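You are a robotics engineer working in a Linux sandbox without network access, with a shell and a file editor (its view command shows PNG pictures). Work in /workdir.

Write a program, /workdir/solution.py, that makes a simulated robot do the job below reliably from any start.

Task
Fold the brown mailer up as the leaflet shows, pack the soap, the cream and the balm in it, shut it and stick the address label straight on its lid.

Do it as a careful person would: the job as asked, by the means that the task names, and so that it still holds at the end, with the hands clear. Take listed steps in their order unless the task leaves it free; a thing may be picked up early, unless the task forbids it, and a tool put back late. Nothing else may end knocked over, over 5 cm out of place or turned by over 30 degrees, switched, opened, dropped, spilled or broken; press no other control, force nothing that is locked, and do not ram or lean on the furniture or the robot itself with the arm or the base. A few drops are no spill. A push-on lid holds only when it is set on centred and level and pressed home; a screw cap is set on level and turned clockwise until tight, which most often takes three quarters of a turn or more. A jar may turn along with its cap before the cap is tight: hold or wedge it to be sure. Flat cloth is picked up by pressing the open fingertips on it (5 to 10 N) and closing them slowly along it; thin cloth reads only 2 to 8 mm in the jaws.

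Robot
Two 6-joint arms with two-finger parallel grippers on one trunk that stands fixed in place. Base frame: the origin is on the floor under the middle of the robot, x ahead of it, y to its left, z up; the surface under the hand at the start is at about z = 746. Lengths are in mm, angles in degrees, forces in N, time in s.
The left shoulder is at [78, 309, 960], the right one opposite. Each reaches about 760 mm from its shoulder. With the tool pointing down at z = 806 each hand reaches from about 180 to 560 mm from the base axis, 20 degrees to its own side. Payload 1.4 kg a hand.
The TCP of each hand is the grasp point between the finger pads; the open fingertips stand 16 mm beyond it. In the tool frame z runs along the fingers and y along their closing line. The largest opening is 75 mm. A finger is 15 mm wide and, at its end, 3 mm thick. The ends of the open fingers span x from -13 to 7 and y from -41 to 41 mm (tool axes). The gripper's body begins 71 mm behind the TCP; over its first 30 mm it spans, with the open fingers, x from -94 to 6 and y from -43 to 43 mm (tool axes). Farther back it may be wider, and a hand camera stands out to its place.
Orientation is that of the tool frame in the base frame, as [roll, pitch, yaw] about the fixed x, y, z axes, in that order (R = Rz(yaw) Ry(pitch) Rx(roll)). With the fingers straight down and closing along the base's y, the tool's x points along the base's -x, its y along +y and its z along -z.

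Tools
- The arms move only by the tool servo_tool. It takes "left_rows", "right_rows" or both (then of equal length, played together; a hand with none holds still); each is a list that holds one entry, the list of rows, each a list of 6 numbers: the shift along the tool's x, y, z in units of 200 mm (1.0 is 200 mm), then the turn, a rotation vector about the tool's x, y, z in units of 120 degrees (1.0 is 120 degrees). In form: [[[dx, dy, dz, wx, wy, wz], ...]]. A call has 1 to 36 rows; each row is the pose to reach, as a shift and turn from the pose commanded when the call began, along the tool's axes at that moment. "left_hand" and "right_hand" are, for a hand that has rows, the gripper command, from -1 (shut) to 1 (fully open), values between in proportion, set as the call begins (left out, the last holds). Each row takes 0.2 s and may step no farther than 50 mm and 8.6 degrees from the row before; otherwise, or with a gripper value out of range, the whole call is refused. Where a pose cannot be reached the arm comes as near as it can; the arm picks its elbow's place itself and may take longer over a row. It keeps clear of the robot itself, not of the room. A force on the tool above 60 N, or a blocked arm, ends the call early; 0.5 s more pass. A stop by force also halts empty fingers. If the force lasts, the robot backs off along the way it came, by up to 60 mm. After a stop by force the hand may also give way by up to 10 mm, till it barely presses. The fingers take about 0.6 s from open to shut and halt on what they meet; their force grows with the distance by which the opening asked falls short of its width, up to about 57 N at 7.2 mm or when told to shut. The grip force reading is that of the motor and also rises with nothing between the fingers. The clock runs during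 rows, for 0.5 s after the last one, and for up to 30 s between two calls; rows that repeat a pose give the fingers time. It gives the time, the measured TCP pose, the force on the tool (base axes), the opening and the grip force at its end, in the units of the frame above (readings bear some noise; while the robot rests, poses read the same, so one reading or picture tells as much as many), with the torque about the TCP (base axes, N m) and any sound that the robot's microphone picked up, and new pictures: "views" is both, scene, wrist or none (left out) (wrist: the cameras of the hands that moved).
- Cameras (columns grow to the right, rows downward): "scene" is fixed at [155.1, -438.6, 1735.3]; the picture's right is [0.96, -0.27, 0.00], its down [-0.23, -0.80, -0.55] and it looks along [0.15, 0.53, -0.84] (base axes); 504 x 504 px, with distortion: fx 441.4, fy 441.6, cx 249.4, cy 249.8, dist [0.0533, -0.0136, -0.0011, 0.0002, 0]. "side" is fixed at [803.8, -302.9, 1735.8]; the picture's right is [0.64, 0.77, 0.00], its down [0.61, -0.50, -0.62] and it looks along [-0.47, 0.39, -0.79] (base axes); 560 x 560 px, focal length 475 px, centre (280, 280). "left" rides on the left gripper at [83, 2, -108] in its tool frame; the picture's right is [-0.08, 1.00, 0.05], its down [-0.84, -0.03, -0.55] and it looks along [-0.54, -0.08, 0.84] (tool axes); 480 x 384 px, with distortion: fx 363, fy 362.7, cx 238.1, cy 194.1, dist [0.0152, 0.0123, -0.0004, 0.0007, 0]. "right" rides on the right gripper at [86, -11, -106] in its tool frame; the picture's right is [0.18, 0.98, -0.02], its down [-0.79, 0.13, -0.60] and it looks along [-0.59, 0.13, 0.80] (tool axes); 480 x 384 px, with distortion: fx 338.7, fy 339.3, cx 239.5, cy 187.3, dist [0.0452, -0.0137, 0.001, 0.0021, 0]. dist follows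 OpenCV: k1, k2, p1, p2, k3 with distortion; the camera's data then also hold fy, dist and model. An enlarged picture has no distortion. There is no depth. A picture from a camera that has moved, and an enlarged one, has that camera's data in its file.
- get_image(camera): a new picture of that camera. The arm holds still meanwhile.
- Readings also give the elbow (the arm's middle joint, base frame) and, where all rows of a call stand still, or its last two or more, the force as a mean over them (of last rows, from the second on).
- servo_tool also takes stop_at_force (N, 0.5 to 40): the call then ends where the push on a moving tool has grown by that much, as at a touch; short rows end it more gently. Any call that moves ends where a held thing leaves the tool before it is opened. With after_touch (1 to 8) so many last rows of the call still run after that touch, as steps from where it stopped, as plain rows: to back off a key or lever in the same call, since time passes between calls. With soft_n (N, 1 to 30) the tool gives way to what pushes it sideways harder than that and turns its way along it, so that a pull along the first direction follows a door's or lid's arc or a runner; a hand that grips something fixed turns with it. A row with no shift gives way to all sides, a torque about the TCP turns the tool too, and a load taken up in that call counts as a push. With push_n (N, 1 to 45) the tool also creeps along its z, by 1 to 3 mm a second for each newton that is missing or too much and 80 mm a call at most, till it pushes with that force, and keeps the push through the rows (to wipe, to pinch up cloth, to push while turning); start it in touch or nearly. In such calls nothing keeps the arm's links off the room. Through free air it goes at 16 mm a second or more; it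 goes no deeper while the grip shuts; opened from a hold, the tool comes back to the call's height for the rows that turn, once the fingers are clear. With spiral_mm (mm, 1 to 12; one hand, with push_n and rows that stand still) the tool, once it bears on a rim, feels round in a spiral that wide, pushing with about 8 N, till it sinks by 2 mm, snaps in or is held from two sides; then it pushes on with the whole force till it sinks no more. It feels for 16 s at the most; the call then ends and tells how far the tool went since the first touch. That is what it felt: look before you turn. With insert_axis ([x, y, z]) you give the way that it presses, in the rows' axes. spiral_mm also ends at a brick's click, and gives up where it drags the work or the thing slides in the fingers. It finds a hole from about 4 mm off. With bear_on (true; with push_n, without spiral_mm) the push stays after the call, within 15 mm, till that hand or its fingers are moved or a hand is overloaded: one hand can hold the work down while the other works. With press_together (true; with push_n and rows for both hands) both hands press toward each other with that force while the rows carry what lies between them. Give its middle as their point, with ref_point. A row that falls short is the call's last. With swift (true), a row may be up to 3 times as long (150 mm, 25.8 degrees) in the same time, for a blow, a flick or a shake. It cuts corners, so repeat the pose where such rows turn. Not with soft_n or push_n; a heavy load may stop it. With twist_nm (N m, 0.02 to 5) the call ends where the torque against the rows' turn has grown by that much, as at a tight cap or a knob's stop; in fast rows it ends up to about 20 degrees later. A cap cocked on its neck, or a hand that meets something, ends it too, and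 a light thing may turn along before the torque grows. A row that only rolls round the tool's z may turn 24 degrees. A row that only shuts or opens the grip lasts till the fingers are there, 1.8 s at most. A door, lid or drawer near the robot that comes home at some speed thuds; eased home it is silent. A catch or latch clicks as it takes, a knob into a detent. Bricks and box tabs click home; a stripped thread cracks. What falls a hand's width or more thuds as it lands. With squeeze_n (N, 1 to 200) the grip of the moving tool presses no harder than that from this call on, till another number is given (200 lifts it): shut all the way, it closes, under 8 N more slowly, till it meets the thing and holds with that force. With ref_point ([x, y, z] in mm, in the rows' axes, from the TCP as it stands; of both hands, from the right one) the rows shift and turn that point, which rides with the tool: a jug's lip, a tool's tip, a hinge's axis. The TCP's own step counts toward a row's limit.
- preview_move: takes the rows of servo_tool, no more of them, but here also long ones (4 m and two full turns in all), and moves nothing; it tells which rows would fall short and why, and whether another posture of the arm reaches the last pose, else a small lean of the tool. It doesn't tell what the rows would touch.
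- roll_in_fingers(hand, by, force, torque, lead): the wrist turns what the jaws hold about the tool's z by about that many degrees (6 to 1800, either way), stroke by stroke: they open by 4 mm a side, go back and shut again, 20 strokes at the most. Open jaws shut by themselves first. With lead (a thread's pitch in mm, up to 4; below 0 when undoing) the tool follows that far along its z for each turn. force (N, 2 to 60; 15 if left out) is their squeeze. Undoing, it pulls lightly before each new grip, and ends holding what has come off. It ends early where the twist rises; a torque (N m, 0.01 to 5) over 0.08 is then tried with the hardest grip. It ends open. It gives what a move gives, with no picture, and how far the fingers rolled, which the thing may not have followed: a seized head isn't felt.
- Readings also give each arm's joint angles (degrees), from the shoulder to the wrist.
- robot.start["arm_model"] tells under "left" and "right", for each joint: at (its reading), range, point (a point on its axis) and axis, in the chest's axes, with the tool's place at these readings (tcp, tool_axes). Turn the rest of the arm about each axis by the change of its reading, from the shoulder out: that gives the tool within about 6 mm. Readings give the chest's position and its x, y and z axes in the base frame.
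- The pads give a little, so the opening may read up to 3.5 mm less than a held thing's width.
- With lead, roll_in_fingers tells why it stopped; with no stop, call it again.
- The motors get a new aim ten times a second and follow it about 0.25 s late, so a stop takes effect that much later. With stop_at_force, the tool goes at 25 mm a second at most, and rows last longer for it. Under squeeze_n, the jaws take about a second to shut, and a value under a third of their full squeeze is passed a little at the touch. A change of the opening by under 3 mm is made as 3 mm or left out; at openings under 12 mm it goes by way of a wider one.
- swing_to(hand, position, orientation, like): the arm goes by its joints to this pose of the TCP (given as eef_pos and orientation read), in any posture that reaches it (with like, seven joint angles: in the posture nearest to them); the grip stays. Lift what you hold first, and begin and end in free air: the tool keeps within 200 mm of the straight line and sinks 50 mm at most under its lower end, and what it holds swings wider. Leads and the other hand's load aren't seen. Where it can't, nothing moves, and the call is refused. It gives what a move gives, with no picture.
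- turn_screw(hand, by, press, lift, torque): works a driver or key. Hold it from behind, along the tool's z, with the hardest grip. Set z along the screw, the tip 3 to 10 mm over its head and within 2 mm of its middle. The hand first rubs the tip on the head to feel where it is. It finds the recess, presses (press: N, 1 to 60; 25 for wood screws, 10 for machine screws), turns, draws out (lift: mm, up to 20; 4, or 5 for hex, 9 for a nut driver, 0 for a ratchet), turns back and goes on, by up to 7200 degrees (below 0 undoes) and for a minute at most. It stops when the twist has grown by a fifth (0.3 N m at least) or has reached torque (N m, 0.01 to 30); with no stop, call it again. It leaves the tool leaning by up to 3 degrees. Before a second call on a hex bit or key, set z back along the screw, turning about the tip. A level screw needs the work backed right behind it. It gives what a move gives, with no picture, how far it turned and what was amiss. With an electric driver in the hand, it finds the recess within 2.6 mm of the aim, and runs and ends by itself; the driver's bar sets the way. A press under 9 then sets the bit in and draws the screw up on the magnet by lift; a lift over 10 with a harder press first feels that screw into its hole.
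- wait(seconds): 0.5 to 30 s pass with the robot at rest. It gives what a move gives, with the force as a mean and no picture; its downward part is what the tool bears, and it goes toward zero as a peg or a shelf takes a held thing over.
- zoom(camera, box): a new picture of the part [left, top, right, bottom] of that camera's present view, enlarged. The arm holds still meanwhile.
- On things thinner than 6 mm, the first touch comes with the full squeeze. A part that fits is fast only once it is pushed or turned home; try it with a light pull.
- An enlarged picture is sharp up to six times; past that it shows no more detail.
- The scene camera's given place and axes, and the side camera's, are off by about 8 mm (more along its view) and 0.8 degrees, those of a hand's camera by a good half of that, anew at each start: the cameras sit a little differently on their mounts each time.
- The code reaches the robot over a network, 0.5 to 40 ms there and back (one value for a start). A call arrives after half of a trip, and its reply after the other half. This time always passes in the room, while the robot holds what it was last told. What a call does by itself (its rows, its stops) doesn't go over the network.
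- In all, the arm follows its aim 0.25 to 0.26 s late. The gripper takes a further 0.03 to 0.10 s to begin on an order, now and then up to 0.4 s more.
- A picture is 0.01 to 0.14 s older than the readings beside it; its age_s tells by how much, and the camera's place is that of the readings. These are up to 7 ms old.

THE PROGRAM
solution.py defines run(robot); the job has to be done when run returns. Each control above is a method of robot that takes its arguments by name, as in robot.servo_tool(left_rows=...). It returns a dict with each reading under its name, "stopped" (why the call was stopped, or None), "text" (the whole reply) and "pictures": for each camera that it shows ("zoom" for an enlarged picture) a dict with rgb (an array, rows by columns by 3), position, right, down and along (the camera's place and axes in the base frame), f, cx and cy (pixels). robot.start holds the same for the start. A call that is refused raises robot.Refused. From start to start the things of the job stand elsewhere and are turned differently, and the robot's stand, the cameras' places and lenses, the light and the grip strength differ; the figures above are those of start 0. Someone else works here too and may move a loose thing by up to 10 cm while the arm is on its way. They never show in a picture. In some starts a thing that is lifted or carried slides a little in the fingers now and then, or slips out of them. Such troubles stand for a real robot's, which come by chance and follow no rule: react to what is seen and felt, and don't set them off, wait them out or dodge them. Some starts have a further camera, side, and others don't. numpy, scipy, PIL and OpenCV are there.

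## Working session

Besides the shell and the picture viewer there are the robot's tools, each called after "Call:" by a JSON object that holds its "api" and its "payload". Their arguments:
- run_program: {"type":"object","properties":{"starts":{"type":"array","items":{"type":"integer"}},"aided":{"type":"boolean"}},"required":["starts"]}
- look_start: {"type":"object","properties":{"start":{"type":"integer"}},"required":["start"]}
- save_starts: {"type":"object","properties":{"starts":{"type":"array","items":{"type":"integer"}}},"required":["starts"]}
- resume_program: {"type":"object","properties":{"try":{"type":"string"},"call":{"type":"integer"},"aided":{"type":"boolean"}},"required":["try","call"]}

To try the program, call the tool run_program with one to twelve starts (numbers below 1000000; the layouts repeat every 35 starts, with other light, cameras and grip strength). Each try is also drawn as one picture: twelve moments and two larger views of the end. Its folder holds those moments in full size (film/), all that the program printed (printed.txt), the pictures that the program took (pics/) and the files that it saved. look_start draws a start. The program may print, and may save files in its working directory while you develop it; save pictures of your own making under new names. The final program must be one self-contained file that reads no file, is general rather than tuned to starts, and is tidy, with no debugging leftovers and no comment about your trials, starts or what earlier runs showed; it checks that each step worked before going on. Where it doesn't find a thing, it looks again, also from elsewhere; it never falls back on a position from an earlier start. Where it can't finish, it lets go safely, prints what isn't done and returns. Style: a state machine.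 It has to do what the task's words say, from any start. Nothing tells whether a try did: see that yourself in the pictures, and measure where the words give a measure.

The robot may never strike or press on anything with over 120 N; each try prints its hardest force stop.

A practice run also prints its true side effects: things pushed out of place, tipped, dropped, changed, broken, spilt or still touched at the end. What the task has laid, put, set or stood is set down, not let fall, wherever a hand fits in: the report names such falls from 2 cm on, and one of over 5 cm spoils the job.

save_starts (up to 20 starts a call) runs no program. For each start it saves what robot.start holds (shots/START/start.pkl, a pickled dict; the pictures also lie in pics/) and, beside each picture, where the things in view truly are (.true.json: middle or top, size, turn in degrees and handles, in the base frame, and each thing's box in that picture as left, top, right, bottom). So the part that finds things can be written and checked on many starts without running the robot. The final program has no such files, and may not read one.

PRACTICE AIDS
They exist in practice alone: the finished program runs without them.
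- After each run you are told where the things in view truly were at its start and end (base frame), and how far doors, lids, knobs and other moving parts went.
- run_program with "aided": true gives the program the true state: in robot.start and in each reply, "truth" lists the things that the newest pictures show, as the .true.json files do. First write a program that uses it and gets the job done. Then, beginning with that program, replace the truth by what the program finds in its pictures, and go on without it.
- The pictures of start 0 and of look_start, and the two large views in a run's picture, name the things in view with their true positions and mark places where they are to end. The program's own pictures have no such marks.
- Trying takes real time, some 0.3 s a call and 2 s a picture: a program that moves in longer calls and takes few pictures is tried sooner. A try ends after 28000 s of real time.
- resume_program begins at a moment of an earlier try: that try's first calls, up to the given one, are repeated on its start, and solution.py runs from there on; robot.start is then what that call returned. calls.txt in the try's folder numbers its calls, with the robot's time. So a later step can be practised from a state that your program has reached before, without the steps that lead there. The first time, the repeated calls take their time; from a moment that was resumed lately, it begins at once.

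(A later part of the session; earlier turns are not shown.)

```bash
cd /workdir && wc -l src/*.py && ls tools exp
```

```text
   164 src/a_kin.py
   313 src/b_card.py
   265 src/b_fit.py
   357 src/c_rig.py
   140 src/d_plan.py
   183 src/e_survey.py
   236 src/f_moves.py
   302 src/g_sight.py
   207 src/h_walls.py
   181 src/i_sides.py
    83 src/j_pack.py
   197 src/k_lid.py
   142 src/m_label.py
   336 src/n_job.py
   151 src/z_dev.py
  3257 total
exp:
a.py
calib.py
e1.py
e10.py
e11.py
e12.py
e13.py
e14.py
e15.py
e16.py
e17.py
e18.py
e19.py
e2.py
e20.py
e21.py
e3.py
e3b.py
e4.py
e5.py
e5b.py
e6.py
e7.py
e8.py
e9.py
job.py
k_lid_pinch_tuck.txt
p.py
re.py
s.py
squeeze.py
squeeze2.py

tools:
bm
build.py
cal.py
calls.py
ctx.py
data.py
dev.py
ed.py
film.py
lab.py
last
layouts.py
looks.py
mk.py
mm
mock.py
n
nn
nr
one.py
q.py
rect0.py
roll.py
scan.py
ser.py
sheet.py
show.py
sm
t1.py
t10.py
t11.py
t12.py
t13.py
t14.py
t15.py
t2.py
t3.py
t4.py
t5.py
t6.py
t7.py
t8.py
t9.py
vis.py
vis2.py
```

```bash
cd /workdir && cat src/n_job.py
```

```text
from m_label import *  # DEV


# ---------------------------------------------------------------- the job

# Room (mm) that the flat blank should keep from each thing, and how much that matters.
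ELBOW_ROOM = [("feeder", 12, 1.0), ("feeder", 70, 0.008), ("board", 14, 1.0), ("board", 45, 0.01), ("leaflet", 8, 1.0)]


class Job(Labeller):
    """The state machine. Each state does a step, checks it and names the state that follows."""

    TRIES = 6

    def __init__(self, robot):
        super().__init__(robot)
        self.state, self.visits = ("survey",), Counter()
        self.nearest, self.flaws = 0.0, []

    def run(self):
        while self.state != ("done",) and self.visits[self.state] < self.TRIES:
            if enter(self): return  # TRACE
            self.visits[self.state] += 1
            try:
                if self.shaken and self.state != ("survey",):
                    free = [hand for hand in HANDS if hand not in self.burdens]
                    self.look(free[self.visits[self.state] % len(free)], "back", "lid")
                self.state = getattr(self, "state_" + self.state[0])(*self.state[1:])
            except (Failure, self.rig.robot.Refused) as trouble:
                print(f"{' '.join(self.state)}: {trouble}")
                if failed(self, trouble): return  # TRACE
                self.let_go()
        for hand in list(self.burdens):
            self.attempt(self.put_back, hand)
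        self.let_go()
        if self.state != ("done",):
            self.flaws.append(f"the step '{' '.join(self.state)}' and all that follows it")
        print("Not done: " + "; ".join(self.flaws) if self.flaws else "The mailer is packed, shut and labelled.")

    def attempt(self, step, *args, **options):
        try:
            step(*args, **options)
        except (Failure, self.rig.robot.Refused) as trouble:
            print(f"letting go: {trouble}")

    def let_go(self):
        """Free the hands of the mailer and draw them back. What they carry stays in them."""
        for hand in sorted(HANDS, key=lambda h: h in self.holds):
            self.attempt(self.release, hand)
            if hand not in self.burdens:
                self.attempt(self.rig.grip, hand, max(self.arms[hand].opening + 8, 26), squeeze_n=200)
            self.attempt(self.park, hand)
        self.angles.update(bottom=0.0, front=self.angles["front"] + self.angles["bottom"])
        self.shaken = True

    def crowding(self, spots, yaw, wishes=ELBOW_ROOM):
        """How badly the flat blank would lack room at each of these spots."""
        rim = cut_edges({})[0][::3] @ rot(EZ, yaw).T + spots[:, None]
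        return 0.3 * np.maximum(self.nearest - spots[:, 0], 0) ** 2 + sum(
            weight * np.maximum(room - box_distance(rim, *self.obstacles[name]).min(1), 0) ** 2
            for name, room, weight in wishes)

    def folding_place(self):
        """Where the blank has room, both lying straight and turned for folding."""
        options = []
        for y in range(-150, 96, 5):
            spots = np.array([(x, y, 0) for x in range(370, 451, 5)])
            turned = np.array([turned_for_folding(x, y) for x in spots[:, 0]])
            cost = (self.crowding(spots, 0) + self.crowding(turned[:, :3, 3], heading_of(turned[0]), ELBOW_ROOM[:-1])) / 2
            cost += ((spots[:, 0] - 400) / 25) ** 2 + ((y + 60) / 35) ** 2
            options.append((cost.min(), *spots[cost.argmin(), :2]))
        note("folding place", np.array(min(options)))  # TRACE
        return placed(*min(options)[1:], 0)

    def way_to(self, goal):
        """Places that lead the flat blank to the goal past its neighbours."""
        count = steps_between(self.place, goal, 100, 16)
        offsets = plan_grid((-60, -60), (61, 61), 6, 0).reshape(-1, 3)
        places = [blend(self.place, goal, i / count) for i in range(1, count)]
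        costs = [self.crowding(p[:3, 3] + offsets, heading_of(p)) + (offsets ** 2).sum(1) / 100 for p in places]
        return [shifted(p, offsets[cost.argmin()]) for p, cost in zip(places, costs)] + [goal]

    def box_place(self, room, yaw, low, high):
        """A place for the box with this room to the feeder, between these bounds of y."""
        return placed(max(385, self.nearest - 45), np.clip(corners(self.obstacles["feeder"])[:, 1].max() + room, low, high), yaw)

    def closing_place(self):
        return self.box_place(210, 0, 25, 60)

    def state_survey(self):
        for hand in HANDS:
            self.park(hand)
        if not self.find_blank():
            raise Failure("the blank is not in sight")
        anchor(self)  # TRACE
        x, y = self.place[:2, 3]
        self.nearest = x - 28
        self.obstacles = {"right": Block(placed(400, y - 530, 0), vec(400, 300, 80)),
                          "left": Block(placed(400, y + 530, 0), vec(400, 300, 30)),
                          "leaflet": Block(placed(x + 400, y, 0), vec(110, 400, 230))}
        self.calibrate("right")
        self.check_blank()
        self.find_label(self.beside("right"))
        self.park("right")
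        self.calibrate("left")
        self.check_blank()
        self.find_leaflet("left")
        self.find_cartons(CARTONS, self.beside("left"))
        del self.obstacles["left"]
        self.find_board()
        self.shaken = False
        self.look("left", "left inner", "lid")
        return "align",

    def state_align(self):
        goal, attempt = self.folding_place(), self.visits[self.state] - 1
        if steps_between(self.place, goal, 7 + 3 * attempt, 2.5 + attempt / 2) == 1:
            return "tip",
        # The fingers take the diagonal that turns the blank best, or the other one if that has not worked.
        ahead = (1 if heading_of(self.place) > 0 else -1) * (-1) ** (attempt in (2, 4))
        self.slide(vec(ahead * (DEPTH + 8), EAR_END + 3, 0), vec(ahead * 9, 16, 0), self.way_to(goal))
        self.park("right")
        self.look("left", "left inner", "lid")
        return self.state

    def state_tip(self):
        if self.angles["bottom"] > 8 or self.angles["front"] > 15:
            return "prop",
        if steps_between(self.place, self.folding_place(), 24, 5.5) > 1:
            self.let_go()
            del self.visits["align",]
            return "align",
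        self.tip_up()
        self.look("left", "lid", "left wing")
        return ("prop",) if self.angles["bottom"] > 8 else self.state

    def state_prop(self):
        if self.angles["back"] > 30:
            return "back",
        if self.angles["bottom"] + self.angles["front"] < 8:
            return "tip",
        self.raise_back()
        self.look("right", "lid", "right inner")
        return self.state

    def push_off(self):
        """If the blank has slipped toward the robot, push it back by the front edges of its side flaps."""
        goal = turned_for_folding(*self.folding_place()[:2, 3])
        way, yaw = min(goal[0, 3], 410) - self.place[0, 3], heading_of(self.place)
        if way < 25 or self.place[0, 3] > 377:
            return
        self.release("right")
        turn = np.clip(heading_of(goal) - yaw, -way / 4, way / 4)
        self.slide(vec(-DEPTH - 6, 185, 0), -14 * EX, [placed(*self.place[:2, 3] + (way, 0), yaw + turn)], (1, -1, 1))
        self.park("right")
        self.look("left", "back", "left back ear", "left front ear")

    def state_back(self):
        self.push_off()
        if self.angles["back"] > 80:
            return "front",
        self.hold_flap()
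        self.set_back()
        self.look("left", "back", "left back ear", "left front ear")
        return self.state

    def state_front(self):
        if self.angles["front"] > 75:
            return "ear", "left", "back"
        self.hold_flap()
        self.set_front()
        self.look("left", "back", "left back ear", "left front ear")
        return self.state

    def state_ear(self, side, wall):
        if self.angles[f"{side} {wall} ear"] > 88 - self.visits[self.state]:
            return ("ear", side, "front") if wall == "back" else ("flap", side)
        self.hold_flap() if side == "left" else self.take_side("left")
        self.fold_ear(side, wall)
        self.look(side, "back", side + " back ear", side + " front ear", side + " outer")
        return self.state

    def steady(self, side):
        """The other hand grips the box while this side's flap is folded."""
        if self.holds.get(other(side)) not in ("front", "side"):
            self.take_front("right", [{"back": 88}]) if side == "left" else self.take_side("left")
            self.look(side, "back", side + " top", side + " inner")

    def state_flap(self, side):
        if self.angles[side + " outer"] > 20:
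            return "roll", side
        self.steady(side)
        self.raise_flap(side)
        self.look(side, "back", side + " top", side + " inner")
        return self.state

    def state_roll(self, side):
        if side in self.walls:
            return ("swap",) if side == "left" else ("turn",)
        self.steady(side)
        leaning_back, askew = self.angles["back"] < 82, heading_of(self.place) > 8
        if leaning_back:
            self.square_back(side)
        if askew:
            self.carry(other(side), placed(max(self.place[0, 3], 405), self.place[1, 3] + 15, 0))
        if leaning_back or askew:
            self.look(side, "back", side + " top", side + " inner")
        self.roll_flap(side)
        self.release(other(side))
        self.park(other(side))
        return self.state

    def state_swap(self):
        self.take_side("left")
        self.carry("left", self.box_place(340, 0, -60, min(self.place[1, 3] + 120, 150)))
        self.look("right", "back", "right back ear", "right front ear")
        return "ear", "right", "back"

    def state_turn(self):
        self.take_side("right")
        self.carry("right", self.box_place(210, 40, -30, 60))
        self.release("right")
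        self.park("right")
        self.look("left", "back")
        return "pick", "cream"

    def state_pick(self, name):
        if self.visits[self.state] > 1 and self.lies_inside(name):
            return "packed", name
        last = self.goods[name]
        way = [Block(blend(last.place, self.place, k), vec(90, 90, 0)) for k in (0.4, 0.75, 1)]
        self.find_cartons([name], self.around(last, 260) + [self.around(b, 440)[0] for b in way] + self.beside("left"))
        if steps_between(last.place, self.goods[name].place, 30, 360) > 1:
            self.find_cartons([name], self.around(self.goods[name], 260))
        self.rig.heard = ""
        self.pick(name)
        if "crack" in self.rig.heard:
            self.flaws.append(f"the carton of the {name} has been dented")
        return "stow", name

    def state_stow(self, name):
        if "left" in self.burdens:
            self.stow(name)
            self.look("left", "back")
        return "packed" if self.lies_inside(name) else "pick", name

    def state_packed(self, name):
        self.packed.append(name)
        self.obstacles.pop(name, None)
        rest = [n for n in CARTONS if n not in self.packed]
        return ("pick", rest[0]) if rest else ("face",)

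    def state_face(self):
        self.take_side("right")
        self.carry("right", self.box_place(175, 0, -40, 60))
        self.look("left", "lid", "left wing")
        return "wing", "left"

    def state_wing(self, side):
        wing = side + " wing"
        if self.angles[wing] > 84 - self.visits[self.state]:
            return ("wing", "right") if side == "left" else ("tuck",)
        self.take_side(other(side))
        if side in self.holds:
            self.release(side)
            self.park(side)
        if side == "right" and self.visits[self.state] == 1:
            self.carry("left", self.closing_place())
            self.look(side, "lid", wing)
        self.turn_wing(side) if self.angles[wing] < 35 else self.pinch_wing(side)
        self.look(side, "lid", wing, "tuck")
        return self.state

    def state_tuck(self):
        if self.angles["tuck"] > 28:
            return "lid",
        self.take_side("left")
        self.break_tuck("right")
        self.release("left")
        self.park("left")
        self.look("right", "lid", "tuck")
        return self.state

    def state_lid(self):
        if self.angles["lid"] + self.angles["back"] > 177:
            return "peel",
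        if not self.tucked_in() and (self.angles["lid"] > 25 or steps_between(self.place, self.closing_place(), 35, 10) > 1):
            return "reopen",
        self.make_way("right")
        self.shut_lid("right")
        self.park("left")
        self.look("right", "lid")
        return self.state

    def state_reopen(self):
        if self.angles["lid"] > 25:
            shapes = [{"lid": a} for a in np.linspace(0, self.angles["lid"], 4)]
            self.hold("right", -15, [4 - WIDTH], 30, shapes, height=HEIGHT + THICK)
            self.raise_lid("left")
        else:
            self.take_side("left")
            self.carry("left", self.closing_place())
        self.let_go()
        return "tuck",

    def state_peel(self):
        self.find_label(self.around(self.label, 230) + self.beside("right"))
        grip, take_tilt, lay_tilt, turn = self.plan_label()
        if turn:
            self.slide(vec(DEPTH + 11, 70, 50), 14 * EX, [self.place @ placed(0, 0, turn)])
            self.park("left")
            self.look("right", "lid")
            return self.state
        self.take_label(grip, take_tilt, lay_tilt)
        return "stick",

    def state_stick(self):
        if "right" in self.burdens:
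            self.look("left", "lid")
            self.stick_label()
        return ("rub",) if self.label_on_lid() is not None else ("peel",)

    def state_rub(self):
        self.rub_label()
        self.look("right", "lid")
        off = self.label_on_lid()
        note("label off", off, lab(), lab("brown mailer"), tr("lid"))  # TRACE
        if off is None or np.hypot(*off[:2]) > 15 or abs(off[5]) > 6:
            self.flaws.append("the label is not straight in the middle of the lid")
        if self.angles["lid"] + self.angles["back"] < 174:
            self.flaws.append("the lid has come up again")
        return "done",


def run(robot):
    Job(robot).run()
```

```bash
cd /workdir
cat src/m_label.py; tools/nn 082_start192 'CHECKPOINT peel' 40
```

```text
from k_lid import *  # DEV


# ---------------------------------------------------------------- the label

DROOP = 14.0


class Labeller(Closer):

    def at_feeder(self, way, lean, tilt, opening, out, up):
        """Tool pose with the lower fingertip so far beyond and above the label's free end."""
        return fork(self.label.place @ placed(-self.label.half[0], 0, 90), way, opening, tilt, lean, out, up)

    def at_lid(self, way, lean, tilt, out, up, opening=0.0, place=None):
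        """Tool pose with the lower fingertip so far before and above the place of the label's far end."""
        place = self.place if place is None else place
        return fork(place @ placed(self.label.half[0], 0, 90, HEIGHT + 2), way, opening, tilt, lean, out, up)

    def plan_label(self):
        """A grip that is within reach at the feeder and over the lid, and the turn of the box that it takes."""
        grips = [(w, b) for w in (1, -1) for b in range(-50, 51, 10)]
        tilts, turns = np.arange(40, 71, 5), (0, 15, 30, 45)

        def best_tilt(*stages):
            strain = np.max([self.strain("right", [at(*g, t) for g in grips for t in tilts], self.angles, 28, PANELS, False)
                             for at in stages], 0).reshape(len(grips), -1)
            cost = strain ** 2 + 5 * (strain > 0.9) + np.abs(tilts - 60) / 40
            return cost.min(1), tilts[cost.argmin(1)]

        take, take_tilts = best_tilt(*(lambda *g, k=k: self.at_feeder(*g, 28, *k) for k in ((12, -8), (-45, 90))))
        lays = [best_tilt(*(lambda *g, k=k: self.at_lid(*g, *k, 0, self.place @ placed(0, 0, turn))
                            for k in ((75, 90), (97, 18), (124, 20)))) for turn in turns]
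        cost = np.array([take + lay + 2.5 * (turn > 0) + turn / 100 for (lay, _), turn in zip(lays, turns)])
        i, j = np.unravel_index(cost.argmin(), cost.shape)
        note("label plan", grips[j], take_tilts[j], lays[i][1][j], turns[i], cost.min())  # TRACE
        if cost.min() > 8:
            raise Failure("the label is out of the right hand's reach")
        return grips[j], take_tilts[j], lays[i][1][j], turns[i]

    def has_label(self):
        """Whether the right hand's shut fingers are kept apart by a sheet of paper."""
        return 0.05 < self.arms["right"].opening < 2

    def take_label(self, grip, tilt, lay_tilt):
        """Lift the free end on the lower finger, pinch it and peel the label off."""
        hand, opening = "right", np.interp(tilt, (40, 55), (32, 28))
        low = abs(grip[1]) / 25 - opening * math.sin(math.radians(tilt)) / 2
        # The free end does not give way to a push from above, so the fingertips go down clear of it.
        above, *under = (self.at_feeder(*grip, tilt, opening, *k) for k in ((13, 22), (13, low), (12, low), (-8, low), (-9, 3)))
        self.go(hand, above, opening, under, 40)
        self.rig.grip(hand, 0, 4)
        st(self, "label pinched", hand)  # TRACE
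        if not self.has_label():
            self.rig.line(hand, [under[-1], self.at_feeder(*grip, tilt, opening, 13, 3), above], 40, opening)
            raise Failure("the label is not in the fingers")
        del self.obstacles["label"]
        tip = vec(-9, 3) + polar(opening / 2, 180 - tilt)
        peeled = [self.at_feeder(*grip, tilt, 0, *(tip + k)) for k in ((-29, 71), (-35, 110))]
        length = 2 * self.label.half[0] + tip[0] + 0.2 * tip[1]
        self.burdens[hand] = Burden([peeled[-1], self.at_feeder(*grip, tilt, 0, *tip)], (grip, lay_tilt, length))
        self.rig.line(hand, peeled, 40)

    def slip_of_label(self, sheet):
        """The move of the right hand, in its own axes, that brings the label it holds to the place sheet."""
        pose, normal = self.arms["right"].pose, sheet[:3, 2]
        spots = [(corners(Block(sheet, LABEL)), normal + way, 280) for way in (0.5 * EY + EZ, EY + 2 * EZ)]
        for view in self.views("left", spots):
            label = fit_label(view, self.arms["left"].tint, sheet)
            off = label and inv(sheet) @ label.place
            note("held label", label and (off[:3, 3], heading_of(off)))  # TRACE
            if label and np.linalg.norm(off[:3, 3]) < 50:
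                slip = placed(*off[:2, 3], heading_of(off))
                if steps_between(np.eye(4), slip, 7, 3) > 1:
                    return inv(pose) @ sheet @ inv(sheet @ slip) @ pose
                break
        return np.eye(4)

    def on_top(self, u, v):
        return self.behind("lid", (LID_AT + DEPTH - u, v), {})

    def stick_label(self):
        """Set the far end on the lid's back edge and lower the rest; the left hand pins it while the right one lets go."""
        arm = self.arms["right"]
        grip, tilt, length = self.burdens["right"].grip
        slope = 90 - tilt + DROOP * math.cos(math.radians(100 - tilt))
        touch = polar(length, slope) + (1, 0)
        above = self.at_lid(*grip, tilt, *(touch + (0, 40)))
        sheet = self.place @ frame(rot(EY, slope), (LABEL[0], 0, HEIGHT + 42)) @ frame(p=-LABEL * EX)
        self.park("left")
        arm.load = [(*p, 14) for p in apply(inv(above) @ sheet, [(u, v, 0) for u in (-52, 0, 52) for v in (-32, 0, 32)])]
        self.go("right", above)
        arm.load = []
        st(self, "over lid", "right"); note(lab())  # TRACE
        slip = self.slip_of_label(sheet)
        if not self.has_label():
            del self.burdens["right"]
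            raise Failure("the label has slipped out of the fingers")

        def at(out, up, opening=0.0):
            return self.at_lid(*grip, tilt, out, up, opening) @ slip

        self.park("left")
        self.rig.line("right", [at(*(touch + (0, up))) for up in (40, 8, -6)], 25)
        st(self, "touched", "right"); note(lab())  # TRACE
        self.rig.line("right", [at(length - 9, 34), at(length - 3, 18)], 30)
        st(self, "laid", "right"); note(lab())  # TRACE
        del self.burdens["right"]
        pin, = self.plan("left", [self.on_top(44, 14)], lambda t: 2 * t[:, 2, 2] + t[:, 0, 0] / 2)
        self.go("left", shifted(pin, 20 * EZ), 0, [pin], 40)
        self.rig.press("left", -7 * EZ)
        self.rig.play({"right": [at(length - 3, 17, opening) for opening in (8, 20, 20)]}, {"right": 20})
        self.rig.line("right", [at(length + out, 14, 20) for out in (10, 28)], 25)
        st(self, "released", "right"); note(lab())  # TRACE
        self.lift_off("left")
        for hand in HANDS:
            self.park(hand)

    def rub_label(self):
        """Press the label on with both left fingertips, from one end to the other."""
        opening = 46
        self.park("right")
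        turns = np.array([leaning(h, t, s) for h in range(0, 181, 30) for t in range(0, 36, 7) for s in (0, 160, 180, 200)])
        poses = self.plan("left", [self.on_top(u, 0) for u in np.linspace(48, -48, 8)], opening=opening, turns=turns)
        self.go("left", shifted(poses[0], 25 * EZ), opening)
        for pose in poses:
            self.shove("left", [shifted(self.arms["left"].goal, 5 * EZ), shifted(pose, 7 * EZ)] + [pose] * 3,
                       [-k * EZ for k in (0, 0, 0, 5, 9)], 50)
        self.lift_off("left")
        self.park("left")

    def label_on_lid(self):
        """How far the label lies from the lid's middle, or None if it does not show there."""
        top = self.place @ frame(p=(0, 0, HEIGHT + 2))
        for view in self.views("right", self.around(Block(top, LABEL), 260)):
            label = fit_label(view, self.arms["right"].tint, top)
            if label:
                off = gap(top, label.place)
                note("label seen", off, lab())  # TRACE
                if np.hypot(*off[:2]) < WIDTH:
                    return np.r_[off[:5], wrap(off[5], 180)]
        return None
477 == peel 
479 found address label [409.3 -457.2] err [-1.6 2.4 -2. -0.2] [0. 0.]
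479 label plan (-1, 10) 55 55 45 3.23
479 slide left 120/8/180 0.00
480 slide right -120/16/-90 0.08
483 slide [0.6 0.1 0.] l at [55.5 73.9 49.5] err [-7. -0.6 -1.1] F [6. -1.8 -1.8] w 0.0 box[388, 26, 758] yaw5
483 slide [-0.8 -0.1 0.] r at [-56.1 -73.3 55.2] err [6.5 1.2 3.5] F [-0.9 0.8 1.6] w 0.0 
484 slide [0.8 0.2 0.] l at [48.8 81.4 50.5] err [-3. -0.9 -0.2] F [6.3 -2.7 0.2] w 0.0 box[388, 26, 758] yaw10
484 slide [-1.1 -0.3 0.] r at [-48.3 -80.9 55.3] err [3.6 1.3 3.6] F [-1.6 -0.7 0.4] w 0.0 
485 slide [0.7 0.3 0.] l at [41. 88.1 51.8] err [0.9 -0.5 1.2] F [6.5 -2.1 1.1] w 0.0 box[389, 26, 758] yaw15
485 slide [-0.8 -0.2 0.] r at [-39.4 -87. 54.5] err [0.7 1.5 2.8] F [-4.8 -2.5 2.8] w 0.0 
486 slide [0.6 0.5 0.] l at [28.8 92.5 52.4] err [1. -0.7 1.7] F [3.5 -1.1 -0.3] w 0.0 box[389, 26, 758] yaw23
486 slide [-0.4 -0.2 0.] r at [-27.6 -91.5 54.3] err [0.1 1.7 2.6] F [-2.4 -1. 2.9] w 0.0 
487 slide [0.5 0.3 0.] l at [16. 96.6 52.4] err [1.2 0.5 1.8] F [2.7 0.1 0.4] w 0.0 box[391, 26, 758] yaw31
487 slide [-0.1 -0. 0.] r at [-11.6 -94.5 55.1] err [3.2 1.6 3.4] F [-4.4 -2.9 0.2] w 0.0 
488 slide [0.5 -0. 0.] l at [7.7 97.7 52.5] err [2.8 0.6 1.9] F [2.2 0.5 1.1] w 0.0 box[392, 26, 758] yaw37
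488 slide [-0.1 -0. 0.] r at [-1.6 -95.2 55.1] err [3.3 1.9 3.3] F [-2.1 -2. 0.6] w 0.0 
489 slide [0.4 -0.2 0.] l at [0.3 96.2 52.7] err [2. -1. 2.] F [0.8 0.2 1.4] w 0.0 Linner=98 box[393, 25, 758] yaw43
489 slide [-0.3 -0.1 0.] r at [6.5 -94.7 55.3] err [4.7 2.5 3.6] F [-1.4 -0.8 0.7] w 0.0 
490 slide [0.4 0.1 0.] l at [-2.1 94.7 52.7] err [-0.4 -2.5 2.1] F [3.9 0.3 0.8] w 0.0 box[393, 25, 758] yaw45
490 slide [-0.4 -0.2 0.] r at [8.1 -93.7 54.8] err [6.4 3.5 3.1] F [-4.4 -2.9 1.5] w 0.0 
496 look [3.7 -1.3 0.2] 81%/3 1s
498 found address label [409.2 -457.3] err [-1.7 2.4 -2.3 -0.2] [0. 0.]
498 label plan (-1, 10) 55 55 0 0.27
501 label pinched r at [-365. -326. 88.8] err [1.9 -0.6 1.1] F [-1.1 -0.3 0.7] w 0.0 
502 FAILURE the label is not in the fingers ['state_peel', 'take_label']
508 == peel 
512 look [-0.2 -0.3 0.] 79%/3 Rwing 78(7) WRONG Rwing 78/93 3s
536 FAILURE the label cannot be found ['state_peel', 'find_label']
542 !! {'heard': 'thud'}
542 == peel 
546 look [-0.3 -0.1 -0.1] 76%/3 tuck 89(37) Lwing 95(1) 3s
570 FAILURE the label cannot be found ['state_peel', 'find_label']
572 wall 1892 cpu 93
```

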